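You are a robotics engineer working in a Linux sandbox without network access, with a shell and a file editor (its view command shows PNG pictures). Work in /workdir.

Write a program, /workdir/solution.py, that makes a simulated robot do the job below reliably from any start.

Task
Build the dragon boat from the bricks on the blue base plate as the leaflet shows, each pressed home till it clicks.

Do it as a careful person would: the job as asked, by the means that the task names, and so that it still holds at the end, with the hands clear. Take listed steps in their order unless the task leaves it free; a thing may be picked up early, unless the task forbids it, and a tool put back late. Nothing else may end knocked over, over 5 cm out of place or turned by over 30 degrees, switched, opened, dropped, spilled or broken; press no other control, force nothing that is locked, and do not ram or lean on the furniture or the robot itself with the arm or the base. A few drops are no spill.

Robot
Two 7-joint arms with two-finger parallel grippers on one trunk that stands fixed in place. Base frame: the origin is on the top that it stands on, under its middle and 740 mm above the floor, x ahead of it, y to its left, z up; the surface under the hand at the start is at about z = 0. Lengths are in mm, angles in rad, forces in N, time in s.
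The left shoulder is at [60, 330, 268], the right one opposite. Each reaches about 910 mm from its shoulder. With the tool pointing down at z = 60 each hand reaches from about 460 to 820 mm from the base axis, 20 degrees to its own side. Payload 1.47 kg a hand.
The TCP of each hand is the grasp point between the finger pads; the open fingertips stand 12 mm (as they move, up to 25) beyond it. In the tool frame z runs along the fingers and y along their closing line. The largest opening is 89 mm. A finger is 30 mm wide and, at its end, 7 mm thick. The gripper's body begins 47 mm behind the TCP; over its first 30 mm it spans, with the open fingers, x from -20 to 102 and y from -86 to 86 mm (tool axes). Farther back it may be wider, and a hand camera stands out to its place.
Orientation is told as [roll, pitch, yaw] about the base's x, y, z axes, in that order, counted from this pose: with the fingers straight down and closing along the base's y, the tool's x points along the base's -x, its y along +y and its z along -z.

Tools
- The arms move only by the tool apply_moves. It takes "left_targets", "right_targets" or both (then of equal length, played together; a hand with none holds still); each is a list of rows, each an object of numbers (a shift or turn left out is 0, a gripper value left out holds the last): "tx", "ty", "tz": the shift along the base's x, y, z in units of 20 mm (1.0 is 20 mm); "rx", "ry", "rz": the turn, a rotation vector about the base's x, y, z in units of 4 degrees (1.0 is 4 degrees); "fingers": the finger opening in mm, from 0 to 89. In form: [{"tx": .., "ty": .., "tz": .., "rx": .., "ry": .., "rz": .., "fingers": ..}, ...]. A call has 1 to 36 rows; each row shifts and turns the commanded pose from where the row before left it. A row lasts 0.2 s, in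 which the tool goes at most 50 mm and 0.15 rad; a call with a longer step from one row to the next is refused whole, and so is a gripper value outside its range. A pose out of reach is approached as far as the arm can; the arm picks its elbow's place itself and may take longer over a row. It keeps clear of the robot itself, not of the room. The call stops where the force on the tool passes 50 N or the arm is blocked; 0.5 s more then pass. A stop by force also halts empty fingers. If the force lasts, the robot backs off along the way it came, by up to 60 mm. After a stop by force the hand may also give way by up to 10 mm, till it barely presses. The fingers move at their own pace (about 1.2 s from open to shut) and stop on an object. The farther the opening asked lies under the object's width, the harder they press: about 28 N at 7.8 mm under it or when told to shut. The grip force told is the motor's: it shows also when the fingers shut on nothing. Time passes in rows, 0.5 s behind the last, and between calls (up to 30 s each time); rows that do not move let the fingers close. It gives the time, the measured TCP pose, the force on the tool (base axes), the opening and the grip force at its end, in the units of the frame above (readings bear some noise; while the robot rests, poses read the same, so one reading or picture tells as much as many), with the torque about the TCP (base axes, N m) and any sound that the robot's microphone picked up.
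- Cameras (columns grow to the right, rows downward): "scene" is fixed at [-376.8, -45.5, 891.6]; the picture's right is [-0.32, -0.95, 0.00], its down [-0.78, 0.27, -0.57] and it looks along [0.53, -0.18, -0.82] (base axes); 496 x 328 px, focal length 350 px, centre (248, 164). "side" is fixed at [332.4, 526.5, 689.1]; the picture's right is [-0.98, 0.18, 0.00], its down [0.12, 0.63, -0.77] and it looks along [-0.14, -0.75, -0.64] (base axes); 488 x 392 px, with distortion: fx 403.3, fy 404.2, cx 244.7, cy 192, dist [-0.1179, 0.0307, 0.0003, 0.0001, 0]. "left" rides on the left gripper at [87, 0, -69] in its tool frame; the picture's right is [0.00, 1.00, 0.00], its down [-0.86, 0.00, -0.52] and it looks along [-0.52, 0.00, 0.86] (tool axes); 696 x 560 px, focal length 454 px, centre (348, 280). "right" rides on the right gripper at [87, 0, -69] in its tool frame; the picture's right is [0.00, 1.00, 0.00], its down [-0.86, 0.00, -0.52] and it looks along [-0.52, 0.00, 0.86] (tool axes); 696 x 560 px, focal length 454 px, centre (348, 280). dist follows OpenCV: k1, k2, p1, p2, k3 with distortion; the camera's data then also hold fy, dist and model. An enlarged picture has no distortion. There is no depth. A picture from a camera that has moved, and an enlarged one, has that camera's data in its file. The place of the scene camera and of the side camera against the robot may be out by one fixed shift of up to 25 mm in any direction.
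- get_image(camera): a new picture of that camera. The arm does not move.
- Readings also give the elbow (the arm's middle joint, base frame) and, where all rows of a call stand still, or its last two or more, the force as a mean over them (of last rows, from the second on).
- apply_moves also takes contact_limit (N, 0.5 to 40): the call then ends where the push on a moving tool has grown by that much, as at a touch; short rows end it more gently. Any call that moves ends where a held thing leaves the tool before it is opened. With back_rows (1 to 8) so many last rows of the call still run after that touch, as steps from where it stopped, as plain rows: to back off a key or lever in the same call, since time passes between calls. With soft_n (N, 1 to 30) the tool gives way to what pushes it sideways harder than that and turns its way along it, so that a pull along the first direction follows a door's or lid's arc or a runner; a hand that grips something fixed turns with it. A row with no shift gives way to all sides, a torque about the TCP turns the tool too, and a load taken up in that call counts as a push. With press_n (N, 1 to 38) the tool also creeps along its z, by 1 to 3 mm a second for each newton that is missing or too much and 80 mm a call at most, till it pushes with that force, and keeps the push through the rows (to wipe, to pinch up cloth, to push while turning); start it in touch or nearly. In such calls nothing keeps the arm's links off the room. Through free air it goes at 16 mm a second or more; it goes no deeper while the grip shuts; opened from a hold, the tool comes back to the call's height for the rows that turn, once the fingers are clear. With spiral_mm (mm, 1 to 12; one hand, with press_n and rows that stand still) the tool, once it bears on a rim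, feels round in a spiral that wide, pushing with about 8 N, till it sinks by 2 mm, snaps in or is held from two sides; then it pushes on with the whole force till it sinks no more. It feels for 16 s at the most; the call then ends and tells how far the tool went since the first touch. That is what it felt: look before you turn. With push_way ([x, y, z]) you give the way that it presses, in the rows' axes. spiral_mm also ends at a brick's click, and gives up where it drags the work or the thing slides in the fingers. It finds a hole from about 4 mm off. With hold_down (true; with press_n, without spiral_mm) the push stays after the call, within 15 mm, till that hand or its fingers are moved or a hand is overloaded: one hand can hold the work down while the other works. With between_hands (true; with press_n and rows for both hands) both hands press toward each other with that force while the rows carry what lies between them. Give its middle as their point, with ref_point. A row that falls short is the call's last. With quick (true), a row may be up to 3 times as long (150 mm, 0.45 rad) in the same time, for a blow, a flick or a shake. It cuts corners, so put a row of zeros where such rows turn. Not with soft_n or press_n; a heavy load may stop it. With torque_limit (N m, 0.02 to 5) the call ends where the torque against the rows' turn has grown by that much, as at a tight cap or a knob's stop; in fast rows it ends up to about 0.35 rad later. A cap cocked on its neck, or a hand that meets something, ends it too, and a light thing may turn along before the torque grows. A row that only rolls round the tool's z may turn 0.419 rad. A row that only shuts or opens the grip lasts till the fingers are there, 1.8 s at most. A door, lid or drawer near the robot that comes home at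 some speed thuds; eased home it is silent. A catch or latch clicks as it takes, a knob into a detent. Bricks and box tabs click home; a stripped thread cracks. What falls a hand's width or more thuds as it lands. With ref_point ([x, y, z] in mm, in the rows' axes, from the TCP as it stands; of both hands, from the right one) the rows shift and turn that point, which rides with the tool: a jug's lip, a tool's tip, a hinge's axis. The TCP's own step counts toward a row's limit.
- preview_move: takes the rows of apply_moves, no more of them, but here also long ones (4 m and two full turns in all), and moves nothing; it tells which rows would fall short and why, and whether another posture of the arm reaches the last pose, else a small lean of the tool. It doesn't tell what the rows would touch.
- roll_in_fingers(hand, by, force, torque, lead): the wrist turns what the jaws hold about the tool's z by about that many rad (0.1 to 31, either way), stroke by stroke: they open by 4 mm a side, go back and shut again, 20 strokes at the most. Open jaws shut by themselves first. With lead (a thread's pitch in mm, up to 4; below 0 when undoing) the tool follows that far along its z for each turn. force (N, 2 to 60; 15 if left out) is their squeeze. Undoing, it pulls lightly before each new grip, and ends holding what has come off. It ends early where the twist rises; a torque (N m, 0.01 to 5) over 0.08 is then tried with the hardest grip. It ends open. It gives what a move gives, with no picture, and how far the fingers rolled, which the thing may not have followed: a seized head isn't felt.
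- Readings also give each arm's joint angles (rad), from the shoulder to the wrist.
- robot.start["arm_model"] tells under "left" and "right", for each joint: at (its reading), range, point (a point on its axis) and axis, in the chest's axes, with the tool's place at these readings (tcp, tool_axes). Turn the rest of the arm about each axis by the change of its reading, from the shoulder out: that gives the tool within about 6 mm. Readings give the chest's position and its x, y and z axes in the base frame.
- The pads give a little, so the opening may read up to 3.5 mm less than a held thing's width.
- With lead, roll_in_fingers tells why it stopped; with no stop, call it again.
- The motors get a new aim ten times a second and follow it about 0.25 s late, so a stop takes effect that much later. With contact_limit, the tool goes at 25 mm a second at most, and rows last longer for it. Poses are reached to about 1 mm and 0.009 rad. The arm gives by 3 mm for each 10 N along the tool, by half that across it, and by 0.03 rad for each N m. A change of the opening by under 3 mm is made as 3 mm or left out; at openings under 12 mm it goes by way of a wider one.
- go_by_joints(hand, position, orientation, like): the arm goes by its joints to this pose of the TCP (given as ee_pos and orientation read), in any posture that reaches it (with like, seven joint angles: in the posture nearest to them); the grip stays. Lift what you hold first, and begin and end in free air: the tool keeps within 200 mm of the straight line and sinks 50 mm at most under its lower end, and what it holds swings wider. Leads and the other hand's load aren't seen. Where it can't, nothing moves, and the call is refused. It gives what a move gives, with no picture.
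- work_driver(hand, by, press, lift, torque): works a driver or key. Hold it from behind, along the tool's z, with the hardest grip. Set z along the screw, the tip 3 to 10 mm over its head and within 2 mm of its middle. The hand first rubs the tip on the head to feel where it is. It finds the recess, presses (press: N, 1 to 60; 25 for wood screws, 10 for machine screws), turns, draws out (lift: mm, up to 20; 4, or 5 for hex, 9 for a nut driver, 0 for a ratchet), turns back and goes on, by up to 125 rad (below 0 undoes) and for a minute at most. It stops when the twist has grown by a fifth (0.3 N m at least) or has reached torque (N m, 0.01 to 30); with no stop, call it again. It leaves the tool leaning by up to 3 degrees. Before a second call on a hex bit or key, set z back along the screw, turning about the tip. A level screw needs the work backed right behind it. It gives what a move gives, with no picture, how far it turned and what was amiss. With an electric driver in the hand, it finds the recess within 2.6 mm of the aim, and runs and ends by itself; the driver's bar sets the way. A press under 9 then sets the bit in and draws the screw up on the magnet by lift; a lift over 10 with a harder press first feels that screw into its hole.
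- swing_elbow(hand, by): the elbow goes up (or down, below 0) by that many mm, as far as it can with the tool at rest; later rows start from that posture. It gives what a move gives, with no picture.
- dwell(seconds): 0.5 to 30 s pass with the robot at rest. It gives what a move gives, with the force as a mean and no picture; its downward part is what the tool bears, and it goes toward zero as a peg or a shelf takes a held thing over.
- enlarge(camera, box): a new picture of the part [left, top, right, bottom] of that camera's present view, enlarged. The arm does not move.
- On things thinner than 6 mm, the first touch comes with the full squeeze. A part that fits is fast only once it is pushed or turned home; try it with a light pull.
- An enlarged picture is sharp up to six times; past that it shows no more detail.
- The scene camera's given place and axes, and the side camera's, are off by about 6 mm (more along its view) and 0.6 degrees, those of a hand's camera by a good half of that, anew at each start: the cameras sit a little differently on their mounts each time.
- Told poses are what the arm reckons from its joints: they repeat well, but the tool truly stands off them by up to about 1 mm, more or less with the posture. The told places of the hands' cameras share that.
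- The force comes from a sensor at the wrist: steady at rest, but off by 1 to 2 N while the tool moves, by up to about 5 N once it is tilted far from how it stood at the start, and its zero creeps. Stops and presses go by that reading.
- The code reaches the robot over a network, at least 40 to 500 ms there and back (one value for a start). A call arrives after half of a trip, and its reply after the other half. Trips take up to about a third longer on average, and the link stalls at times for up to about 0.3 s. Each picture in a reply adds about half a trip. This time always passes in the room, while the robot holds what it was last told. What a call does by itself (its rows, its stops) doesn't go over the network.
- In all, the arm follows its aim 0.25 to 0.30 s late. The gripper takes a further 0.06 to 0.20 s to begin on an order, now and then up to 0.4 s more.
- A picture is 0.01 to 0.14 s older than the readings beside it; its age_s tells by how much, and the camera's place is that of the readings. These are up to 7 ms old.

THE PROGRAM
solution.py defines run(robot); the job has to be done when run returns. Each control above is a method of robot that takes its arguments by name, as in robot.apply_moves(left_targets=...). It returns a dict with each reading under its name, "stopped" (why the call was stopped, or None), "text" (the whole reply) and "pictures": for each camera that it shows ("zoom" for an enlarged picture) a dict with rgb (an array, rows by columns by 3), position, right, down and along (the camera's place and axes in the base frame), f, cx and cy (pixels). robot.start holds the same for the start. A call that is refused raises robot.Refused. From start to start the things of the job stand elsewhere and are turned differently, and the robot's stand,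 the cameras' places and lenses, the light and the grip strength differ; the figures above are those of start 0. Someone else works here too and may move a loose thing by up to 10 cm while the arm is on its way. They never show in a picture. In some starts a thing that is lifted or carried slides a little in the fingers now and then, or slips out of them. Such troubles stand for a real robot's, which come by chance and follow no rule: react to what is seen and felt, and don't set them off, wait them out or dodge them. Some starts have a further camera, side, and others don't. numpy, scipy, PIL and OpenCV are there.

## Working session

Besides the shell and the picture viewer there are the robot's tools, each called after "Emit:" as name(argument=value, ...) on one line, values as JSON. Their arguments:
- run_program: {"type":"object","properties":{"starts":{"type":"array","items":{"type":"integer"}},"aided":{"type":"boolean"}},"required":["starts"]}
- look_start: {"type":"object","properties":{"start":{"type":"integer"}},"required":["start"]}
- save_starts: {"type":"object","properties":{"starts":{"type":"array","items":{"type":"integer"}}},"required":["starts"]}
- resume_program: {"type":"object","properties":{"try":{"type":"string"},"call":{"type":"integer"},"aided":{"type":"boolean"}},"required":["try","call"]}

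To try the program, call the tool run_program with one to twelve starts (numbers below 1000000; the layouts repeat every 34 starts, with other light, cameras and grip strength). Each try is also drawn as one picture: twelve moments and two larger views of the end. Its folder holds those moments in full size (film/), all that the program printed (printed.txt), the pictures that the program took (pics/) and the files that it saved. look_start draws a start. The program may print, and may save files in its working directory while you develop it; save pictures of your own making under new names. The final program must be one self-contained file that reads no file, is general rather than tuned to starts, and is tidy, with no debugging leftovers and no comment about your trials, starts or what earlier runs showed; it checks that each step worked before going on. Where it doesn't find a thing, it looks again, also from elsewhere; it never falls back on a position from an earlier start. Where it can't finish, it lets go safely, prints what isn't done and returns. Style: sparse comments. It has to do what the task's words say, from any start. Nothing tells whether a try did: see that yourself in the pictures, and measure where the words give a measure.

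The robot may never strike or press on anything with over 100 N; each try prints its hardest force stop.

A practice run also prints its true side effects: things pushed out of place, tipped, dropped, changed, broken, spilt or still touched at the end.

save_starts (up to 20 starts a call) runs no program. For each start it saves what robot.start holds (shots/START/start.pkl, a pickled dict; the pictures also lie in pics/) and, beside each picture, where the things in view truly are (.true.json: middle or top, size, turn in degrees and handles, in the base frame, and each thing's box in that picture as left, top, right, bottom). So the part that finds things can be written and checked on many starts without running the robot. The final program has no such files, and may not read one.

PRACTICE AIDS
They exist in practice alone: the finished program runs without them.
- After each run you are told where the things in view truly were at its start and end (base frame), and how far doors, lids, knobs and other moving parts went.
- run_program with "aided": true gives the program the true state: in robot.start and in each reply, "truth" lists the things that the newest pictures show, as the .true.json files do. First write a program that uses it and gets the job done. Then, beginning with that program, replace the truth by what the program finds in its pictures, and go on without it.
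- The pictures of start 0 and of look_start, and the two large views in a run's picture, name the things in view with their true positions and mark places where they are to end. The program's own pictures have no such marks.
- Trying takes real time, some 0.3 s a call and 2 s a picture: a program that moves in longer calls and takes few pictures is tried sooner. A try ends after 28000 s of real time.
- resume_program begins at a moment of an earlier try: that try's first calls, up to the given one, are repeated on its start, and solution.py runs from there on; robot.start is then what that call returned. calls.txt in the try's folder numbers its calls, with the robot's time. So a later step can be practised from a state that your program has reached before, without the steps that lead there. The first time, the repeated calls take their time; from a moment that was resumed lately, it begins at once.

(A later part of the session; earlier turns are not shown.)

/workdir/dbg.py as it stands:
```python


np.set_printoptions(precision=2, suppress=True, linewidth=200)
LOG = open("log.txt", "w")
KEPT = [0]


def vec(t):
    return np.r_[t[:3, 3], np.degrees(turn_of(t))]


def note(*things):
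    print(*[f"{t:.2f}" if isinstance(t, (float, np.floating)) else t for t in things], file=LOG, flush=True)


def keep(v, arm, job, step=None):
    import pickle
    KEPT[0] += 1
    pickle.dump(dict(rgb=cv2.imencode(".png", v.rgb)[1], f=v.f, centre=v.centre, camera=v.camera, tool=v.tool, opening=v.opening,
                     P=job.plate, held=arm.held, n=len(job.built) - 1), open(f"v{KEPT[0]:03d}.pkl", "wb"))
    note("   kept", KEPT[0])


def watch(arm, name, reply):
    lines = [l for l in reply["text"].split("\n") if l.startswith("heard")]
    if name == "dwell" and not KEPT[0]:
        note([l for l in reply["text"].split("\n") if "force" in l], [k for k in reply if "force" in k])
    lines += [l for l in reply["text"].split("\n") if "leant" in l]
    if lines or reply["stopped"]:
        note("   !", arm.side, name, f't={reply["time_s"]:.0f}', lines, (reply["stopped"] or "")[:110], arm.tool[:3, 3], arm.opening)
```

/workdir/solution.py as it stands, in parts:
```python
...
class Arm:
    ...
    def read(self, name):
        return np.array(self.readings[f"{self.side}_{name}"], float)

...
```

```bash
cd /workdir && cat src/n_build.py
```

```text
STARTED = 3.9


def firmest(studs):
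    """More than enough of a push to take so many studs home."""
    return min(40, 8 + 4 * studs)


class Builder(Planner):
    """Takes the bricks and sets them in."""

    def take(self, plan):
        arm, brick, grip = plan.arm, plan.brick, plan.grip
        self.travel(arm, plan.posture)
        arm.grip(gape(grip))
        variant = inverse(brick.at) @ plan.at
        self.check_brick(arm, brick)
        at = brick.at @ variant
        tool = at @ grip.tool
        arm.move(tool @ pose(-Z * PICK_BACK), tool @ pose(-Z * 32))
        self.loose.remove(brick)
        self.lead = at[:3, 3]
        if not arm.feel(tool @ pose(-Z * 2.5 * grip.by_stud), 6):
            raise Trouble("the fingers met something on the way down")
        if grip.by_stud:
            arm.grip(11.5)
            arm.feel(shifted(tool, -Z * 3), 3, step=0.7)
            note("stud touch", vec(inverse(tool) @ arm.tool), arm.read("ft_force"))
        arm.grip(0)
        note("grip", arm.opening, arm.read("gripper_force"))
        if not -3.8 < arm.opening - grip.width < 1.5:
            arm.grip(gape(grip))
            raise Trouble("the fingers did not get the brick")
        held = inverse(arm.tool) @ at
        arm.load, arm.held, arm.width = brick, shifted(held, -Y * held[1, 3]), grip.width
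        arm.move(shifted(tool, Z * 6), shifted(tool, Z * 6) @ pose(-Z * PICK_BACK))
        self.check_load(arm)

    def set_down(self, arm, down=None):
        """Stand the held brick on the table."""
        grip = Grip(inverse(arm.held), arm.width)
        down = down or cheapest(self.downs(arm, arm.load, grip, [arm]))
        if down.arm is None:
            raise Trouble("there is no place to set the brick down")
        self.travel(arm, down.posture)
        self.check_load(arm)
        tool = down.at @ inverse(arm.held)
        arm.move(tool @ pose(-Z * PICK_BACK), tool @ pose(-Z * 30))
        if arm.feel(shifted(tool, Z * 3), 6):
            arm.feel(shifted(tool, -Z * 3), 3, step=1)
        brick, at = arm.load, arm.tool @ arm.held
        arm.release(gape(grip))
        self.loose.append(Brick(brick.name, flat(*at[:2, 3], 0, yaw_of(at))))
        arm.move(arm.aim @ pose(-Z * PICK_BACK))

    def fetch(self, step):
        """Get a step's brick into a hand that can set it in, by way of another spot if need be."""
        for relays in range(3):
            bricks = [brick for brick in self.loose if brick.name == step.name]
            plan = self.direct_plan(step, bricks)
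            relay, down = self.relay_plan(step, bricks) if plan.cost > 8 + 20 * relays else (Plan(), None)
            if relay.cost + 1.5 < plan.cost:
                note("RELAY", relay.arm.side, relay.cost, plan.cost, vec(relay.grip.tool))
                self.take(relay)
                self.set_down(relay.arm, down)
            elif plan.arm:
                note("STEP", step.name, plan.arm.side, plan.cost, vec(plan.grip.tool))
                self.take(plan)
                return plan.arm
        raise Trouble("no hand can bring the brick to its place")

    def measure(self, arm, step):
        """Look closely at the held brick and its place; gives the brick's pose against its place."""
        seat = self.plate @ step.at
        view = arm.look(np.r_[load_points(arm), carry(seat, step.bearing + grid([-42, 42], [-42, 42], [0]))])
        self.check_load(arm, view)
        at = view.tool @ arm.held
        plate, agreement = settle(view, self.built, self.plate, [(step.shape, at)], near=(seat[:3, 3], 110))
        error = inverse(plate @ step.at) @ at
        note("  error", vec(error), agreement)
        keep(view, arm, self, step)
        if agreement < 0.55:
            self.lead, self.plate_known = seat[:3, 3], False
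            raise Trouble("the model is not where it was")
        self.plate = plate
        return error

    def over(self, arm, step, offset):
        """The tool's pose with the held brick at an offset from its place."""
        return self.plate @ step.at @ pose(offset) @ inverse(arm.held)

    def align(self, arm, step, offset):
        """The arm takes steps of a millimetre: go to the nearest, and lean a little for the rest."""
        goal = self.plate @ step.at @ pose(offset)
        wanted = goal @ inverse(arm.held)
        for _ in range(3):
            arm.move(wanted, step=8)
            miss = arm.tool[:3, 3] - wanted[:3, 3]
            if norm(miss[:2]) < 0.75 and abs(miss[2]) < 0.85:
                break
            arm.aim = shifted(arm.aim, 0.6 * arm.offset)
        place, lean = arm.tool[:3, 3], np.zeros(3)
        for left in range(3, -1, -1):
            miss = (carry(goal, step.bearing) - carry(arm.tool @ arm.held, step.bearing)) * [1, 1, 0]
            if norm(miss) < 0.2 or not left:
                break
            lean += 0.8 * np.cross(miss, Z) / (place[2] - goal[2, 3])
            lean *= min(1, 0.024 / norm(lean))
            arm.move(pose(place, turn(lean) @ wanted[:3, :3]))
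        arm.move(pose(place, arm.aim[:3, :3]))
        note("align", 3 - left, miss @ goal[:3, :3], arm.offset)

    def enter(self, arm, step, free):
        """Bring the held brick down between its neighbours, to just over its studs."""
        for _ in range(8):
            self.measure(arm, step)
            if step.crowded:
                self.align(arm, step, step.away * 1.2 + Z * 20.7)
                if (arm.sink(3.6) - free)[2] > 2:
                    note("enter failed")
                    arm.shift(Z * 3.6)
                    continue
            if arm.feel(self.over(arm, step, step.away * 0.9 + Z * 6.5), 6, step=4):
                return
            note("descent stopped")
            arm.move(self.over(arm, step, step.away * 0.9 + Z * 24))
        raise Trouble("the brick would not go in between its neighbours")

    def hover(self, arm, step, offset):
        """Bring the held brick to just over its studs, without touching them; gives how high it is."""
        height = 6.0
        for _ in range(4):
            self.align(arm, step, offset + Z * height)
            misses = carry(self.measure(arm, step), step.support) - step.support - offset
            if misses[:, 2].min() < 4.8:
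                height += 0.8
            elif norm(misses.mean(0)[:2]) < 0.35:
                break
        return misses[:, 2].mean()

    def bear_down(self, arm, step, free, force, most):
        """Lower the held brick till it bears with a force; gives how it has moved."""
        first = inverse(arm.tool @ arm.held)
        for _ in range(6):
            borne = (arm.sink(1.1) - free)[2]
            moved = carry(first @ arm.tool @ arm.held, step.bearing) - step.bearing
            if borne > force or moved[2] < -most or self.owed():
                break
        note("touch", borne, moved)
        return moved

    def start(self, arm, step, free):
        """Bring the held brick onto its studs so that they enter it."""
        self.measure(arm, step)
        drift = np.zeros(3)
        for attempt in range(12):
            search = X * (0, -0.5, 0.5)[attempt // 2 % 3]
            height = self.hover(arm, step, step.away * 0.1 + step.overhang * 0.3 + search - drift)
            high = arm.aim
            moved = self.bear_down(arm, step, free, 0.7 if step.overhung else 2.5, height - 2.6)
            drift = (0.4 * moved).clip(-0.3, 0.3) * [1, 1, 0]
            if step.overhung:
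                # Once the studs are in, the model follows a move to the side.
                arm.nudge(shifted(arm.aim, 1.7 * (self.plate @ step.at)[:3, 1]))
                started = abs(self.measure(arm, step)[1, 3]) < 0.5
            else:
                offsets = carry(self.measure(arm, step), step.support) - step.support
                started = offsets[:, 2].min() < STARTED and norm(offsets[:, :2]).max() < 1.0
            if started or self.owed() < 0:
                return note("STARTED at", attempt)
            arm.move(high)
            if self.owed() > 0:
                raise Trouble("a brick underneath came loose")
        raise Trouble("the brick would not go onto its studs")

    def place(self, arm, step):
        """Set the held brick on its studs, press it home if the grip allows, and let go."""
        plan = cheapest(self.placings(step, [Grip(inverse(arm.held), arm.width)], [arm]))
        if plan.cost > 14:
            self.set_down(arm)
            raise Trouble("the brick can't be set in as it is held")
        self.travel(arm, plan.posture)
        self.check_load(arm)
        self.check_model(arm)
        arm.move(self.over(arm, step, Z * 27))
        free = arm.weigh()
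        try:
            self.enter(arm, step, free)
            self.start(arm, step, free)
        except Trouble:
            if arm.load is None or not self.sticks(arm, free):
                raise
        self.add(step)
        if not step.overhung:
            near = norm(carry(arm.held, step.bearing)[:2]) < 20
            self.push(arm, free, firmest(len(step.support)) if near else 5, self.over(arm, step, -Z * 2)[2, 3])
        arm.release(arm.width + (3.5 if arm.width < 12 else 6))
        arm.move(arm.aim @ pose(-Z * PICK_BACK))

    def sticks(self, arm, free):
        """Whether the model comes along when the held brick is raised; if so it is put back."""
        low = arm.aim = arm.tool
        arm.shift(Z * 22)
        borne = (free - arm.weigh())[2]
        note("sticks", borne)
        if borne > 0.3:
            arm.feel(shifted(low, -Z), 3, step=2)
        return borne > 0.3

    def add(self, step):
        self.built.append((step.shape, step.at))
        self.heard["joint"] += 1

    def owed(self):
        """How many clicks are still to come."""
        return self.heard["joint"] + self.heard["pop"] - self.heard["click"]

    def push(self, arm, free, most, lowest):
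        """Press down step by step till all has clicked, then take the push off again."""
        def sink(by):
            aside = (0.8 * (place - arm.tool[:3, 3]) + 0.08 * force) * [1, 1, 0]
            result = arm.sink(by, aside) - free
            trace.append("%.0f(%.0f,%.1f)" % (result[2], norm(result[:2]), norm((place - arm.tool[:3, 3])[:2])))
            return result

        place, force, trace = arm.tool[:3, 3], arm.read("ft_force") - free, []
        for _ in range(30):
            if self.owed() <= 0 or force[2] > most or arm.tool[2, 3] < lowest:
                break
            force = sink(2.2 if most - force[2] > 12 else 1.1)
        for _ in range(8):
            if force[2] > 2:
                force = sink(-0.28 * force[2] - 0.3)
        note("push", *trace, "|", self.owed(), arm.tool[2, 3] - lowest, arm.offset)
        arm.aim = arm.tool

    def come_over(self, step, grips, opening):
        """Bring an empty hand over a brick of the model; gives the arm, its grip and the brick's pose."""
        plan = cheapest(grips)
        if plan.arm is None:
            raise Trouble("no hand can reach the brick to press it home")
        self.travel(plan.arm, plan.posture)
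        plan.arm.grip(opening(plan.grip))
        self.check_model(plan.arm)
        return plan.arm, plan.grip, self.plate @ step.at

    def press_home(self, step, studs):
        plans = least_leaning(lambda leans: self.placings(step, step.presses(leans)))
        arm, grip, seat = self.come_over(step, plans, lambda grip: 0)
        tool = seat @ grip.tool
        arm.move(tool @ pose(-Z * PLACE_BACK), tool @ pose(-Z * 15), shifted(tool, Z * 5.5))
        self.push(arm, arm.weigh(), firmest(studs), tool[2, 3] - 3)
        arm.move(arm.aim @ pose(-Z * PLACE_BACK))

    def pinch_home(self, step):
        """Squeeze the brick onto the one under it, so that no load falls on that one's studs."""
        arm, grip, seat = self.come_over(step, self.placings(step, step.pinches()), lambda grip: grip.width + 2)
        tool, width = seat @ grip.tool, grip.span
        side = -np.sign(grip.tool[1, 2])
        edge = carry(seat, [-4, side * step.shape.half[1], -TALL])
        note("pinch", arm.side, grip.width, vec(grip.tool))
        arm.move(tool @ pose(-Z * PLACE_BACK), tool @ pose(-Z * 40))
        free = arm.weigh()
        if not arm.feel(tool, 4):
            note("  pinch touch", vec(inverse(tool) @ arm.tool))
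            if norm(arm.tool[:3, 3] - tool[:3, 3]) > 3:
                raise Blocked("the fingers met something on the way in")
            arm.nudge(arm.aim @ pose(-Z))
        clicks = self.heard["click"]
        for opening in (width - 1, width - 4, width - 7, width - 10, width - 13, 0):
            arm.grip(opening)
            note("  squeeze", arm.opening - width, arm.read("gripper_force"), arm.read("ft_force") - free, self.owed())
            if self.heard["click"] > clicks or arm.opening < width - 3.2:
                break
            if opening == width - 4:
                arm.sink(-1.2)
                arm.nudge(pose(edge, turn(seat[:3, 0] * side * 0.028)) @ pose(-edge) @ arm.aim)
            for _ in range(3):
                if (arm.read("ft_force") - free)[2] > 1:
                    note("  relieve", arm.sink(-1.1) - free)
        arm.grip(grip.width + 2)
        arm.move(arm.aim @ pose(-Z * 20), tool @ pose(-Z * PLACE_BACK))

    def seat(self, steps, step):
        """Press a step's brick till it has clicked, and any other that has come loose."""
        done = steps[:len(self.built) - 1]
        bare = [each for each in done[::-1] if not any(later.covers(each) for later in done)]
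        under, pressed = [each for each in step.on if each in bare], Counter()
        for _ in range(12):
            if self.owed() <= 0:
                return
            suspects = under * (self.heard["pop"] > 0) + [step] * (step in done)
            each = min(suspects + bare * (self.heard["pop"] > 0), key=lambda each: pressed[each] + 2 * (each not in suspects), default=None)
            if each is None:
                break
            note("SEAT", each.name, self.owed())
            if each.overhung:
                self.pinch_home(each)
            else:
                self.press_home(each, 8 if pressed[each] and len(each.support) > 1 else len(each.support))
            pressed[each] += 1
        raise Trouble("the brick has not clicked home")

    def back_off(self, arm):
        """Take a low hand back the way it came."""
        arm.aim = arm.tool
        if arm.load is not None and len(self.built) > self.target:
            arm.release(arm.width + 6)
        if arm.tool[2, 3] < 170:
            lifted = shifted(arm.aim, Z * 28 * (arm.load is not None))
            arm.play(arm.rows([lifted, lifted @ pose(-Z * (45 if arm.load is not None else 70))], 15))

    def do_step(self, steps, index):
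        step, self.target, misses = steps[index], index + 1, 0
        self.heard.clear()
        for attempts_left in range(7, -1, -1):
            try:
                self.search(steps[len(self.built) - 1:])
                if len(self.built) <= self.target:
                    holder = next((arm for arm in self.arms if arm.load is not None), None)
                    if holder and (misses > 1 or self.owed() > 0):
                        self.set_down(holder)
                        holder = None
                    self.seat(steps, step)
                    misses = misses + 1 if holder else 1
                    self.place(holder or self.fetch(step), step)
                return self.seat(steps, step)
            except Trouble as trouble:
                note("TROUBLE", trouble)
                print(f"{step.name}: {trouble}")
                if isinstance(trouble, Blocked) and self.goal:
                    self.barred.append(self.goal)
                if self.goal:
                    self.back_off(self.goal[0])
                if not attempts_left:
                    raise
```

Emit:
run_program(starts=[1,6,2], aided=true)

```text
start 1: the program ran to its end; ended at 331 s after 232 calls; force stops 0; side effects: none; picture: runs/038_start1/film.png
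truly, at the start (base frame, mm): blue base plate middle [303.0, 55.0, 5.0], turned -90.0 degrees; red two-by-four brick middle [282.0, 280.0, 12.0], turned 103.0 degrees; red two-by-four brick middle [335.0, 424.0, 12.0], turned 73.0 degrees; red two-by-three brick middle [297.0, -148.0, 12.0], turned 86.0 degrees; red two-by-three brick middle [336.0, 529.0, 12.0], turned -140.0 degrees; yellow round brick middle [329.0, 190.0, 12.0], turned 140.0 degrees; brown one-by-six brick middle [206.0, 106.0, 12.0], turned -118.0 degrees; brown one-by-six brick middle [162.0, 202.0, 12.0], turned 1.0 degrees; green two-by-two sloped brick middle [110.0, -127.0, 12.0], turned 155.0 degrees; green two-by-two brick middle [483.0, -159.0, 12.0], turned -93.0 degrees; green two-by-three brick middle [190.0, -19.0, 12.0], turned 118.0 degrees; orange two-by-two sloped brick middle [208.0, -190.0, 12.0], turned 33.0 degrees; white round brick middle [277.0, 500.0, 12.0], turned -123.0 degrees; white round brick middle [355.0, 341.0, 12.0], turned 36.0 degrees; leaflet middle [571.0, 144.0, 133.0], turned -89.0 degrees
truly, at the end (base frame, mm): blue base plate middle [302.0, 54.0, 5.0], turned -89.0 degrees; red two-by-four brick middle [302.0, 86.0, 18.0], turned 91.0 degrees; red two-by-four brick middle [335.0, 424.0, 12.0], turned 73.0 degrees; red two-by-three brick middle [301.0, 126.0, 37.0], turned -89.0 degrees; red two-by-three brick middle [336.0, 529.0, 12.0], turned -140.0 degrees; yellow round brick middle [329.0, 190.0, 12.0], turned 140.0 degrees; brown one-by-six brick middle [302.0, 94.0, 38.0], turned 1.0 degrees; brown one-by-six brick middle [162.0, 202.0, 12.0], turned 1.0 degrees; green two-by-two sloped brick middle [302.0, 134.0, 57.0], turned -90.0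 degrees; green two-by-two brick middle [483.0, -159.0, 12.0], turned -93.0 degrees; green two-by-three brick middle [190.0, -19.0, 12.0], turned 118.0 degrees; orange two-by-two sloped brick middle [208.0, -190.0, 12.0], turned 33.0 degrees; white round brick middle [277.0, 500.0, 12.0], turned -123.0 degrees; white round brick middle [355.0, 341.0, 12.0], turned 36.0 degrees

start 6: the program ran to its end; ended at 270 s after 234 calls; force stops 0; side effects: none; picture: runs/038_start6/film.png
truly, at the start (base frame, mm): blue base plate middle [287.0, 25.0, 5.0], turned -89.0 degrees; red two-by-four brick middle [134.0, 100.0, 12.0], turned -145.0 degrees; red two-by-four brick middle [273.0, 251.0, 12.0], turned -100.0 degrees; red two-by-three brick middle [319.0, -152.0, 12.0], turned 121.0 degrees; red two-by-three brick middle [175.0, 408.0, 12.0], turned 84.0 degrees; yellow round brick middle [352.0, -251.0, 12.0], turned -23.0 degrees; brown one-by-six brick middle [153.0, -155.0, 12.0], turned -54.0 degrees; brown one-by-six brick middle [244.0, 183.0, 12.0], turned -1.0 degrees; green two-by-two sloped brick middle [325.0, -322.0, 12.0], turned 135.0 degrees; green two-by-two brick middle [226.0, -302.0, 12.0], turned 128.0 degrees; green two-by-three brick middle [232.0, -199.0, 12.0], turned -18.0 degrees; orange two-by-two sloped brick middle [177.0, -422.0, 12.0], turned -153.0 degrees; white round brick middle [334.0, 191.0, 12.0], turned -92.0 degrees; white round brick middle [199.0, 145.0, 12.0], turned -84.0 degrees; leaflet middle [537.0, -17.0, 133.0], turned -89.0 degrees
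truly, at the end (base frame, mm): blue base plate middle [285.0, 25.0, 5.0], turned -89.0 degrees; red two-by-four brick middle [284.0, 57.0, 18.0], turned 91.0 degrees; red two-by-four brick middle [273.0, 251.0, 12.0], turned -100.0 degrees; red two-by-three brick middle [283.0, 97.0, 38.0], turned -89.0 degrees; red two-by-three brick middle [175.0, 408.0, 12.0], turned 84.0 degrees; yellow round brick middle [352.0, -251.0, 12.0], turned -23.0 degrees; brown one-by-six brick middle [153.0, -155.0, 12.0], turned -54.0 degrees; brown one-by-six brick middle [284.0, 65.0, 38.0], turned 1.0 degrees; green two-by-two sloped brick middle [283.0, 105.0, 57.0], turned -89.0 degrees; green two-by-two brick middle [226.0, -302.0, 12.0], turned 128.0 degrees; green two-by-three brick middle [232.0, -199.0, 12.0], turned -18.0 degrees; orange two-by-two sloped brick middle [177.0, -422.0, 12.0], turned -153.0 degrees; white round brick middle [334.0, 191.0, 12.0], turned -92.0 degrees; white round brick middle [199.0, 145.0, 12.0], turned -84.0 degrees

start 2: the program ran to its end; ended at 266 s after 245 calls; force stops 0; side effects: none; picture: runs/038_start2/film.png
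truly, at the start (base frame, mm): blue base plate middle [327.0, -247.0, 5.0], turned -131.0 degrees; red two-by-four brick middle [203.0, -17.0, 12.0], turned 180.0 degrees; red two-by-four brick middle [-16.0, 176.0, 12.0], turned 127.0 degrees; red two-by-three brick middle [665.0, -440.0, 12.0], turned 38.0 degrees; red two-by-three brick middle [-44.0, -171.0, 12.0], turned -53.0 degrees; yellow round brick middle [517.0, -631.0, 12.0], turned 75.0 degrees; brown one-by-six brick middle [299.0, -59.0, 12.0], turned 136.0 degrees; brown one-by-six brick middle [246.0, -134.0, 12.0], turned 17.0 degrees; green two-by-two sloped brick middle [512.0, -492.0, 12.0], turned -24.0 degrees; green two-by-two brick middle [486.0, -202.0, 12.0], turned 131.0 degrees; green two-by-three brick middle [528.0, -338.0, 12.0], turned 115.0 degrees; orange two-by-two sloped brick middle [384.0, -340.0, 12.0], turned 63.0 degrees; white round brick middle [33.0, -102.0, 12.0], turned -141.0 degrees; white round brick middle [159.0, -286.0, 12.0], turned 83.0 degrees; leaflet middle [511.0, -8.0, 133.0], turned -50.0 degrees
truly, at the end (base frame, mm): blue base plate middle [327.0, -247.0, 5.0], turned -130.0 degrees; red two-by-four brick middle [348.0, -222.0, 18.0], turned 50.0 degrees; red two-by-four brick middle [-16.0, 176.0, 12.0], turned 127.0 degrees; red two-by-three brick middle [373.0, -192.0, 37.0], turned 50.0 degrees; red two-by-three brick middle [-44.0, -171.0, 12.0], turned -53.0 degrees; yellow round brick middle [517.0, -631.0, 12.0], turned 75.0 degrees; brown one-by-six brick middle [353.0, -216.0, 37.0], turned 140.0 degrees; brown one-by-six brick middle [246.0, -134.0, 12.0], turned 17.0 degrees; green two-by-two sloped brick middle [379.0, -186.0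, 57.0], turned -130.0 degrees; green two-by-two brick middle [486.0, -202.0, 12.0], turned 131.0 degrees; green two-by-three brick middle [528.0, -338.0, 12.0], turned 115.0 degrees; orange two-by-two sloped brick middle [384.0, -340.0, 12.0], turned 63.0 degrees; white round brick middle [33.0, -102.0, 12.0], turned -141.0 degrees; white round brick middle [159.0, -286.0, 12.0], turned 83.0 degrees
```

```bash
cd /workdir && cat lg.sh && for s in 1 6 2; do echo "== $s"; cat runs/038_start$s/printed.txt; sed -n '/STEP green slope/,$p' runs/038_start$s/log.txt | grep -v -e kept -e '^load' -e '   go ' | cut -c1-170 | head -70; done
```

```text
#!/bin/bash
# short digest of a run's log
grep -v -e kept -e '^load' -e '   go' -e '^align' -e '  error' -e '^touch' -e '^brick' -e '^model' -e '^grip' -e '^cal' -e '^leaf' -e "heard: click'\]" -e 'as much as was asked' -e '^stud touch' "$@" | tr -s ' ' | cut -c1-${W:-170}
== 1
STEP green slope right 4.42 [   4.88    0.     33.46   -0.   -168.54   -0.  ]
brick [ 0.51 -0.52 -0.71 -0.05  0.11 -0.06] 0.94
grip 31.60 27.1
model [ 1.13 -0.48 -0.4   0.08 -0.01 -0.12] 0.84
  error [-0.23 -0.13 26.21 -0.07 -0.2  -0.08] 0.87
  error [-0.26  0.08  6.2  -0.23 -0.23 -0.12] 0.86
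align 2 [ 0.16 -0.12  0.  ] [ 0.   0.2 -0.3]
  error [-0.96  0.15  6.3  -0.07  0.26 -0.09] 0.88
align 0 [-0.14 -0.14 -0.  ] [0.  0.1 0.1]
  error [ 0.2   0.04  5.9  -0.04  0.4  -0.02] 0.79
align 1 [-0.09 -0.07 -0.  ] [-0.2 -0.1 -0.1]
  error [-0.5   0.06  6.03 -0.2  -0.57 -0.06] 0.84
touch 1.46 [-0.38  0.11 -2.49]
  error [-0.1   0.03  3.49 -0.16  0.38  0.13] 0.86
STARTED at 0
SEAT green slope 1
model [-0.18  1.15 -0.49  0.34  0.93  0.02] 0.73
pinch left 60.19 [ -4.     3.83   7.09 144.48   0.     0.  ]
  squeeze 1.01 3.0 [-0.28 -0.11  0.52] 1
  squeeze 0.61 10.0 [0.02 0.09 0.12] 1
  squeeze -1.39 11.2 [ 0.22  0.09 -0.88] 1
   ! left apply_moves t=312 ['heard: click']  [307.3 137.8  53.4] 46.00
  squeeze -2.19 24.3 [ 0.12  0.09 -0.58] 0
END [('red two-by-four', 18.0, 0), ('red two-by-four', 12.0, 0), ('red two-by-three', 37.0, 1), ('red two-by-three', 12.0, 0), ('yellow round', 12.0, 0), ('brown one-by-s
== 6
STEP green slope left 2.00 [  0.     0.    31.57   0.   180.     0.  ]
brick [ 0.51  0.31 -0.76  0.11 -0.09  0.38] 0.89
grip 31.50 27.4
model [ 0.92  0.21  0.16  0.53 -0.16  0.14] 0.80
  error [ 0.17  0.75 27.82 -0.17  0.29  0.28] 0.75
  error [-0.8  -0.15  6.75 -0.12  0.17 -0.67] 0.79
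align 3 [-0.1  -0.08  0.  ] [ 0.4 -0.1 -0.2]
  error [-0.05 -0.02  6.48 -0.49 -0.81 -0.22] 0.75
touch 1.01 [-0.15 -0.09 -2.8 ]
  error [-0.59 -0.04  3.91 -0.6  -0.51 -0.18] 0.70
STARTED at 0
SEAT green slope 1
model [ 0.01 -0.12 -0.28 -0.09  0.53  0.07] 0.68
pinch left 60.19 [ -4.     3.83   7.09   0.   171.42 -54.91]
  squeeze 1.01 3.1 [-0.46  0.09  0.33] 1
  squeeze 0.11 8.1 [ 0.24 -0.11  0.13] 1
  squeeze -1.49 12.8 [-0.06 -0.01 -0.57] 1
   ! left apply_moves t=254 ['heard: click']  [288.8 108.7  53.2] 46.50
  squeeze -1.69 26.3 [-0.06  0.09 -0.37] 0
END [('red two-by-four', 18.0, 0), ('red two-by-four', 12.0, 0), ('red two-by-three', 38.0, 0), ('red two-by-three', 12.0, 0), ('yellow round', 12.0, 0), ('brown one-by-s
== 2
STEP green slope right 1.76 [  0.     0.    31.57 180.    -0.     0.  ]
brick [-0.53  1.   -0.18  0.06  0.09  0.15] 0.89
grip 31.60 27.4
model [-0.04 -0.16  0.16  0.19  0.03  0.04] 0.95
  error [ 0.03  1.1  27.53 -0.08  0.36 -0.15] 0.83
  error [ 0.39 -0.25  6.25  0.09  0.15 -0.45] 0.87
align 1 [-0.18  0.   -0.  ] [0. 0. 0.]
  error [-0.18 -0.25  5.68 -0.14  0.2   0.27] 0.88
touch 1.36 [ 0.01 -0.01 -2.9 ]
  error [-0.26 -0.07  2.98 -0.45  0.17  0.5 ] 0.87
STARTED at 0
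SEAT green slope 1
model [-0.05  0.25  0.12  0.04 -0.2  -0.02] 0.85
pinch right 60.19 [ -4.     3.83   7.09 144.48   0.     0.  ]
  squeeze 1.01 3.7 [0.05 0.12 0.36] 1
  squeeze 0.21 8.3 [-0.05  0.12  0.36] 1
  squeeze -1.39 12.1 [ 0.05  0.22 -0.64] 1
   ! right apply_moves t=249 ['heard: click']  [ 385.2 -186.4   53. ] 46.40
  squeeze -1.79 25.7 [ 0.15  0.12 -0.54] 0
END [('red two-by-four', 18.0, 0), ('red two-by-four', 12.0, 0), ('red two-by-three', 37.0, 0), ('red two-by-three', 12.0, 0), ('yellow round', 12.0, 0), ('brown one-by-s
```

```bash
cd /workdir && cat src/*.py dbg.py e10.py > solution.py && python -c "import ast;ast.parse(open('solution.py').read())"
```

```text
(no output)
```

Emit:
run_program(starts=[2,9], aided=true)

```text
start 2: the program ran to its end; ended at 939 s after 898 calls; force stops 0; side effects: none; picture: runs/039_start2/film.png
truly, at the start (base frame, mm): blue base plate middle [327.0, -247.0, 5.0], turned -131.0 degrees; red two-by-four brick middle [203.0, -17.0, 12.0], turned 180.0 degrees; red two-by-four brick middle [-16.0, 176.0, 12.0], turned 127.0 degrees; red two-by-three brick middle [665.0, -440.0, 12.0], turned 38.0 degrees; red two-by-three brick middle [-44.0, -171.0, 12.0], turned -53.0 degrees; yellow round brick middle [517.0, -631.0, 12.0], turned 75.0 degrees; brown one-by-six brick middle [299.0, -59.0, 12.0], turned 136.0 degrees; brown one-by-six brick middle [246.0, -134.0, 12.0], turned 17.0 degrees; green two-by-two sloped brick middle [512.0, -492.0, 12.0], turned -24.0 degrees; green two-by-two brick middle [486.0, -202.0, 12.0], turned 131.0 degrees; green two-by-three brick middle [528.0, -338.0, 12.0], turned 115.0 degrees; orange two-by-two sloped brick middle [384.0, -340.0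, 12.0], turned 63.0 degrees; white round brick middle [33.0, -102.0, 12.0], turned -141.0 degrees; white round brick middle [159.0, -286.0, 12.0], turned 83.0 degrees; leaflet middle [511.0, -8.0, 133.0], turned -50.0 degrees
truly, at the end (base frame, mm): blue base plate middle [317.0, -238.0, 5.0], turned -132.0 degrees; red two-by-four brick middle [296.0, -262.0, 18.0], turned 48.0 degrees; red two-by-four brick middle [339.0, -215.0, 18.0], turned -132.0 degrees; red two-by-three brick middle [269.0, -292.0, 37.0], turned -132.0 degrees; red two-by-three brick middle [355.0, -197.0, 37.0], turned -132.0 degrees; yellow round brick middle [317.0, -238.0, 37.0], turned 138.0 degrees; brown one-by-six brick middle [291.0, -268.0, 37.0], turned -42.0 degrees; brown one-by-six brick middle [333.0, -220.0, 37.0], turned 138.0 degrees; green two-by-two sloped brick middle [264.0, -298.0, 57.0], turned 48.0 degrees; green two-by-two brick middle [360.0, -191.0, 57.0], turned 138.0 degrees; green two-by-three brick middle [365.0, -185.0, 76.0], turned 48.0 degrees; orange two-by-two sloped brick middle [349.0, -203.0, 95.0], turned -132.0 degrees; white round brick middle [371.0, -190.0, 95.0], turned 138.0 degrees; white round brick middle [360.0, -179.0, 95.0], turned -42.0 degrees
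red two-by-three: the fingers met something on the way down

start 9: the program ran to its end; ended at 1088 s after 832 calls; force stops 0; side effects: none; picture: runs/039_start9/film.png
truly, at the start (base frame, mm): blue base plate middle [319.0, 118.0, 5.0], turned 94.0 degrees; red two-by-four brick middle [272.0, 375.0, 12.0], turned -112.0 degrees; red two-by-four brick middle [22.0, 473.0, 12.0], turned 86.0 degrees; red two-by-three brick middle [98.0, 61.0, 12.0], turned 110.0 degrees; red two-by-three brick middle [185.0, 292.0, 12.0], turned -113.0 degrees; yellow round brick middle [192.0, 218.0, 12.0], turned 139.0 degrees; brown one-by-six brick middle [177.0, -242.0, 12.0], turned 151.0 degrees; brown one-by-six brick middle [399.0, 179.0, 12.0], turned -92.0 degrees; green two-by-two sloped brick middle [106.0, -53.0, 12.0], turned 162.0 degrees; green two-by-two brick middle [195.0, -37.0, 12.0], turned -126.0 degrees; green two-by-three brick middle [276.0, -231.0, 12.0], turned -50.0 degrees; orange two-by-two sloped brick middle [346.0, -88.0, 12.0], turned 133.0 degrees; white round brick middle [373.0, 343.0, 12.0], turned 119.0 degrees; white round brick middle [243.0, 615.0, 12.0], turned -117.0 degrees; leaflet middle [555.0, 71.0, 133.0], turned -84.0 degrees
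truly, at the end (base frame, mm): blue base plate middle [311.0, 116.0, 5.0], turned 94.0 degrees; red two-by-four brick middle [309.0, 148.0, 18.0], turned 94.0 degrees; red two-by-four brick middle [313.0, 84.0, 18.0], turned -86.0 degrees; red two-by-three brick middle [306.0, 188.0, 37.0], turned 94.0 degrees; red two-by-three brick middle [314.0, 60.0, 37.0], turned 94.0 degrees; yellow round brick middle [311.0, 116.0, 37.0], turned 94.0 degrees; brown one-by-six brick middle [312.0, 92.0, 37.0], turned 4.0 degrees; brown one-by-six brick middle [308.0, 156.0, 37.0], turned -176.0 degrees; green two-by-two sloped brick middle [306.0, 197.0, 56.0], turned -86.0 degrees; green two-by-two brick middle [315.0, 52.0, 57.0], turned -176.0 degrees; green two-by-three brick middle [315.0, 44.0, 76.0], turned 94.0 degrees; orange two-by-two sloped brick middle [314.0, 68.0, 95.0], turned 94.0 degrees; white round brick middle [307.0, 44.0, 95.0], turned 64.0 degrees; white round brick middle [323.0, 45.0, 95.0], turned -146.0 degrees
```

View /workdir/runs/039_start2/film.png

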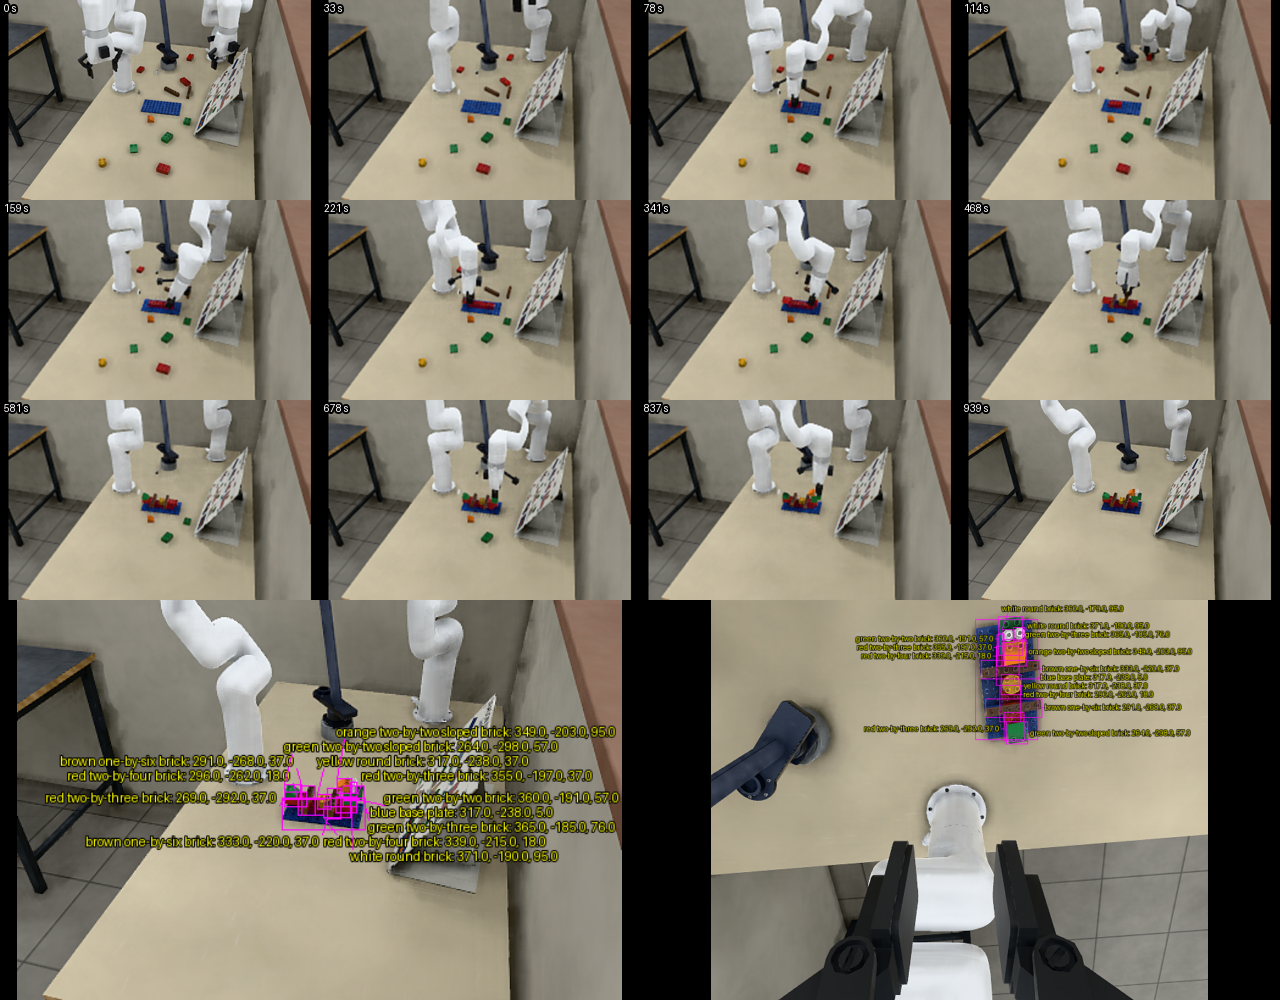

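```bash
cd /workdir && ./lg.sh runs/039_start2/log.txt | head -90
```

```text
lookout right [ 0.52 0.1 -0.2 1. 0.02 1.89 -0.02] 453
heading [29.34 29.01]
STEP red two-by-four left 1.66 [ 0. 0. 31.57 0. 180. 0. ]
['left_ft_force: [0.2, 0.1, -0.7]', 'left_mean force: [0.31, 0.11, -0.26]', 'left_gripper_force: 27.9', 'right_ft_force: [0.0, -0.2, 0.0]', 'right_mean force: [0.0, -0.11
STARTED at 0
push 5(1,0.0) 9(3,0.9) 11(1,0.8) 14(3,0.8) 16(2,0.7) 15(2,0.7) 17(2,0.6) 20(3,0.7) 23(3,0.8) 25(4,0.8) 27(3,0.8) 30(4,0.9) 16(5,2.0) 13(2,2.5) 7(1,2.5) 6(2,1.6) 3(1,1.2) 
STEP red two-by-four left 6.75 [ 9.57 0. 34.3 -0. -157.08 -0. ]
STARTED at 0
push 7(2,0.0) 10(3,0.4) 11(2,1.2) 14(3,1.2) 17(3,1.1) 19(1,1.0) 19(1,1.0) 22(1,1.0) 25(2,0.9) 27(2,1.0) 29(2,1.0) 16(5,2.1) 11(3,3.1) 8(1,2.9) 3(0,1.5) 2(1,1.1) 2(1,0.9) 
STEP red two-by-three right 2.91 [ 16. -0. 31.57 180. -0. 0. ]
TROUBLE the fingers met something on the way down
lookout right [-0.33 -0.3 -0.02 1.7 -0.01 1.19 0.01] 630
FOUND {'name': 'red two-by-three brick', 'centre': [693.0, -396.0, 12.0], 'size': [48.0, 32.0, 23.0], 'yaw': 38.0, 'tilt': 0, 'foot_top_z': [0.0, 23.0]}
STEP red two-by-three right 2.91 [ 16. 0. 31.57 0. 180. 0. ]
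STARTED at 0
 ! right apply_moves t=222 ['heard: pop'] [ 289.6 -287.7 57.5] 31.60
push 5(2,0.3) 5(0,0.3) 5(0,0.3) 7(1,0.3) 9(2,0.3) 3(1,1.5) 1(0,0.8) | 1 2.45 [0.25 0.08 0.71]
SEAT red two-by-four 1
push 0(0,0.4) 0(0,0.4) 4(1,0.9) 6(2,0.6) 9(2,0.6) 12(4,0.7) 14(2,0.7) 17(4,0.7) 19(3,0.6) 22(5,0.7) 25(4,0.7) 28(4,0.7) 28(3,0.5) 29(4,0.5) 30(3,0.5) 31(2,0.5) 31(1,0.4) 
SEAT red two-by-three 1
push -0(0,0.1) -0(0,0.1) 3(0,0.4) 4(1,0.5) 3(1,0.5) 2(1,0.8) 1(0,1.1) | 0 3.25 [-0.4 0.58 0.1 ]
STEP red two-by-three right 5.78 [ -3.12 0. 33.46 -179.1 0. 17.97]
REFUSED the robot refused a move: it found no way there; nothing moved [ 2.22 -1.23 -0.19 3.02 -0.05 0.99 -0.04] [ 2.25 -1.24 -0.22 3.02 -0.1 0.99 -0.01] [ 2.01 -1.8 -0.0
REFUSED the robot refused a move: it found no way there; nothing moved [ 2.14 -1.52 -0.15 3.07 -0.03 0.95 -0.08] [ 2.13 -1.52 -0.15 3.06 -0.02 0.95 -0.09] [ 2.01 -1.8 -0.
STARTED at 0
push 8(2,0.7) 12(3,1.0) 11(1,0.8) 13(2,0.6) 6(2,0.9) 3(1,1.9) 1(0,0.4) | 0 2.00 [ 0.27 0.13 -0.84]
STEP yellow round right 1.99 [ 0. 0. 31.57 180. -0. 0. ]
STARTED at 0
push 8(3,0.4) 9(1,0.5) 11(2,0.5) 4(1,0.2) 1(0,1.6) | 0 1.87 [ 0.1 -0.44 0.07]
STEP brown one-by-six left 4.63 [-35. 0. 31.99 180. -0. 0. ]
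STARTED at 0
push 5(1,0.1) 5(1,0.1) 5(1,0.1) 3(1,0.4) 1(0,0.5) | 0 2.28 [0.17 0.38 0.5 ]
STEP brown one-by-six left 4.85 [ 35. 0. 31.99 0. 180. 0. ]
enter failed
descent stopped
descent stopped
STARTED at 0
push 5(2,0.3) 3(1,0.4) 2(1,0.8) | 1 4.48 [0.64 0.46 0.06]
SEAT brown one-by-six 1
push -0(0,0.4) 3(0,0.9) 4(0,0.8) 6(0,0.8) 4(1,0.8) 6(1,0.5) 3(1,1.0) 3(0,1.0) 1(0,0.4) | 0 2.93 [-0.08 0.22 0.14]
STEP green slope right 3.37 [ 4.88 -0. 33.46 -179.1 0. 17.97]
STARTED at 0
SEAT green slope 1
pinch right 60.19 [ -4. -3.83 7.09 -144.48 -0. -0. ]
 squeeze 1.01 3.6 [-0.31 0.08 0.01] 1
 squeeze 0.21 8.5 [-0.21 -0.02 0.31] 1
 squeeze -1.39 12.6 [ 0.19 0.08 -0.59] 1
 squeeze -1.79 25.2 [ 0.39 -0.12 0.01] 0
STEP green two-by-two left 1.71 [ 0. 0. 31.57 0. 180. 0. ]
STARTED at 0
 ! left apply_moves t=621 ['heard: pop, click'] [ 366. -195.5 76.1] 31.60
push 7(2,0.7) 9(1,0.7) 9(1,0.8) 11(1,0.7) 14(2,0.7) 14(1,0.6) 16(1,0.6) 17(2,0.6) 18(1,0.6) 19(2,0.6) 20(1,0.4) 21(1,0.6) 24(2,0.6) 25(2,0.6) 15(1,1.8) 10(1,1.8) 6(2,2.0)
SEAT green two-by-two 1
push 0(0,0.2) 0(0,0.7) 2(1,0.1) 6(2,0.2) 8(1,0.6) 12(4,0.6) 13(3,0.6) 15(4,0.6) 15(2,0.1) 17(3,0.1) 19(3,0.1) 19(3,0.0) 21(3,0.1) 22(4,0.2) 24(5,0.3) 24(3,0.3) 14(4,0.2) 
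SEAT green two-by-two 1
push 0(0,0.3) 0(0,0.3) 2(0,0.6) 4(2,0.4) 8(1,0.4) 10(3,0.6) 14(3,0.9) 16(4,0.9) 18(2,0.8) 21(4,0.8) 23(3,0.8) 26(5,0.8) 30(4,0.8) 32(4,0.8) 32(3,0.8) 32(1,0.7) 34(1,0.7) 
STEP green two-by-three right 1.59 [ -8. 0. 31.57 180. -0. 0. ]
STARTED at 0
push 7(2,0.4) 10(2,0.9) 10(1,0.7) 15(3,0.8) 16(1,0.8) 17(2,0.7) 19(1,0.6) 21(2,0.6) 22(1,0.6) 23(1,0.9) 25(0,0.6) 11(1,3.3) 6(1,3.2) 3(1,1.9) 1(1,1.0) | 0 0.97 [-0.79 0.0
STEP orange slope right 2.20 [ -8. 0. 31.57 0. 180. 0. ]
STARTED at 0
push 5(1,0.2) 5(1,0.3) 7(2,0.2) 9(1,0.2) 11(2,0.2) 14(3,0.3) 15(3,0.2) 17(3,0.2) 7(2,0.3) 3(1,2.3) 0(0,0.4) | 0 2.53 [ 0.29 -0.3 -0.45]
STEP white round right 4.01 [ 11. 0. 44.03 0. 180. 0. ]
STARTED at 0
push 4(1,0.2) 4(1,0.3) 4(0,0.1) 4(2,0.1) 3(1,0.1) 1(0,0.2) | 0 1.13 [ 0.15 0.14 -0.38]
RELAY right 15.44 inf [ -0. -19.23 31.69 -114.69 114.69 23.25]
STEP white round left 2.40 [ 7.78 7.78 44.03 68.88 -166.3 -0. ]
LOAD [ 0.02 0.03 -0. 0. 0. 0. ] 0.53 9.20
LOAD [-0.01 -0.02 -0. 0. 0. 0. ] 0.61 9.20
STARTED at 0
push 4(1,0.4) 4(1,0.3) 4(1,0.4) 5(0,0.4) 3(1,0.4) 1(1,1.5) | 0 1.91 [0.81 0.1 0.75]
END [('red two-by-four', 18.0, 0), ('red two-by-four', 18.0, 0), ('red two-by-three', 37.0, 0), ('red two-by-three', 37.0, 0), ('yellow round', 37.0, 0), ('brown one-by-s
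```

```bash
cd /workdir && sed -n '/STEP red two-by-three right 2.91.*180\. *0\. *\]/,/STEP red two-by-three right 5.78/p' runs/039_start2/log.txt | grep -v -e kept -e '^load' -e '   go ' | tr -s ' ' | cut -c1-330 | tail -22; echo ......; sed -n '/STEP green two-by-two/,/STEP green two-by-three/p' runs/039_start2/log.txt | grep -v -e kept -e '^load' -e '   go ' | tr -s ' ' | cut -c1-420
```

```text
STEP red two-by-three right 2.91 [ 16. 0. 31.57 0. 180. 0. ]
brick [-0.22 0.98 -0.15 0.09 0.16 -0.41] 0.85
grip 31.60 28.1
model [ 0.66 0.28 0.25 -0.05 0.06 -0.39] 0.92
 error [-0.28 -0.09 27.25 0.26 0.22 -0.2 ] 0.89
 error [-0.45 -0.54 7.08 0.24 0.33 -0.19] 0.82
align 2 [0. 0.02 0. ] [ 0.2 -0.2 0.8]
 error [-0.04 0.04 7.32 1.06 -0.01 -0.3 ] 0.82
touch 4.26 [ 0.41 -0.24 -4.9 ]
 error [ 0.06 0.12 2.66 1.1 -0. -0.3 ] 0.86
STARTED at 0
 ! right apply_moves t=220 ['heard: click'] [ 290.4 -287. 57.3] 31.60
 ! right apply_moves t=222 ['heard: pop'] [ 289.6 -287.7 57.5] 31.60
push 5(2,0.3) 5(0,0.3) 5(0,0.3) 7(1,0.3) 9(2,0.3) 3(1,1.5) 1(0,0.8) | 1 2.45 [0.25 0.08 0.71]
SEAT red two-by-four 1
model [-0.77 0.44 0.07 0.21 -0.02 0.06] 0.91
push 0(0,0.4) 0(0,0.4) 4(1,0.9) 6(2,0.6) 9(2,0.6) 12(4,0.7) 14(2,0.7) 17(4,0.7) 19(3,0.6) 22(5,0.7) 25(4,0.7) 28(4,0.7) 28(3,0.5) 29(4,0.5) 30(3,0.5) 31(2,0.5) 31(1,0.4) 34(1,0.4) 36(3,0.4) 36(2,0.4) 37(1,0.4) 39(2,0.4) 40(2,0.4) 41(1,0.3) 24(7,1.3) 17(4,3.4) 13(2,3.4) 10(1,3.1) 7(2,2.5) 3(1,1.3) 1(1,0.9) | 1 3.07 [0.08 0.3 0.13
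SEAT red two-by-three 1
model [ 0.79 2.4 0.02 0.05 -0.12 0.08] 0.92
 ! left apply_moves t=286 ['heard: click'] [ 287.5 -285.8 73.7] 0.00
push -0(0,0.1) -0(0,0.1) 3(0,0.4) 4(1,0.5) 3(1,0.5) 2(1,0.8) 1(0,1.1) | 0 3.25 [-0.4 0.58 0.1 ]
STEP red two-by-three right 5.78 [ -3.12 0. 33.46 -179.1 0. 17.97]
......
STEP green two-by-two left 1.71 [ 0. 0. 31.57 0. 180. 0. ]
brick [-0.34 -1.07 -0.33 -0.16 0.02 -0.1 ] 0.86
grip 31.60 28.1
model [ 0.46 1.68 -0.5 -0.04 0.01 -0.23] 0.90
 error [ 0.93 -0.88 26.55 0.14 -0.16 0.2 ] 0.82
 error [ 0.54 -0.31 6.16 0.03 -0.2 0.02] 0.84
align 3 [-0.16 0.03 -0. ] [0.5 0.1 0.2]
 error [ 0.1 -0.15 6.58 0.88 1.33 0.11] 0.88
touch 4.14 [ 0.13 0.01 -3.8 ]
 error [ 0.11 -0.03 3.21 0.85 1.53 0.16] 0.85
STARTED at 0
 ! left apply_moves t=621 ['heard: pop, click'] [ 366. -195.5 76.1] 31.60
push 7(2,0.7) 9(1,0.7) 9(1,0.8) 11(1,0.7) 14(2,0.7) 14(1,0.6) 16(1,0.6) 17(2,0.6) 18(1,0.6) 19(2,0.6) 20(1,0.4) 21(1,0.6) 24(2,0.6) 25(2,0.6) 15(1,1.8) 10(1,1.8) 6(2,2.0) 5(1,1.9) 2(1,1.1) 1(1,1.3) | 1 2.00 [-0.08 0.05 0.18]
SEAT green two-by-two 1
model [-0.04 1.3 0.34 0.01 0.07 0.13] 0.76
push 0(0,0.2) 0(0,0.7) 2(1,0.1) 6(2,0.2) 8(1,0.6) 12(4,0.6) 13(3,0.6) 15(4,0.6) 15(2,0.1) 17(3,0.1) 19(3,0.1) 19(3,0.0) 21(3,0.1) 22(4,0.2) 24(5,0.3) 24(3,0.3) 14(4,0.2) 8(3,1.8) 7(1,2.5) 6(2,2.4) 3(1,0.1) 1(0,0.1) | 1 3.04 [ 0.83 -0.01 -0.3 ]
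SEAT green two-by-two 1
model [ 0.59 1.29 -0.05 0.09 0.47 0.02] 0.87
 ! left apply_moves t=698 ['heard: click'] [ 362. -191.8 92.6] 0.00
push 0(0,0.3) 0(0,0.3) 2(0,0.6) 4(2,0.4) 8(1,0.4) 10(3,0.6) 14(3,0.9) 16(4,0.9) 18(2,0.8) 21(4,0.8) 23(3,0.8) 26(5,0.8) 30(4,0.8) 32(4,0.8) 32(3,0.8) 32(1,0.7) 34(1,0.7) 35(0,0.7) 36(1,0.7) 37(1,0.6) 38(1,0.6) 39(1,0.5) 41(1,0.5) 24(8,1.6) 17(6,3.5) 12(4,3.5) 8(2,3.1) 6(2,1.9) 4(1,1.5) 3(1,0.1) 1(0,0.1) | 0 3.00 [ 0.19 -1.1 -0.14]
STEP green two-by-three right 1.59 [ -8. 0. 31.57 180. -0. 0. ]
```

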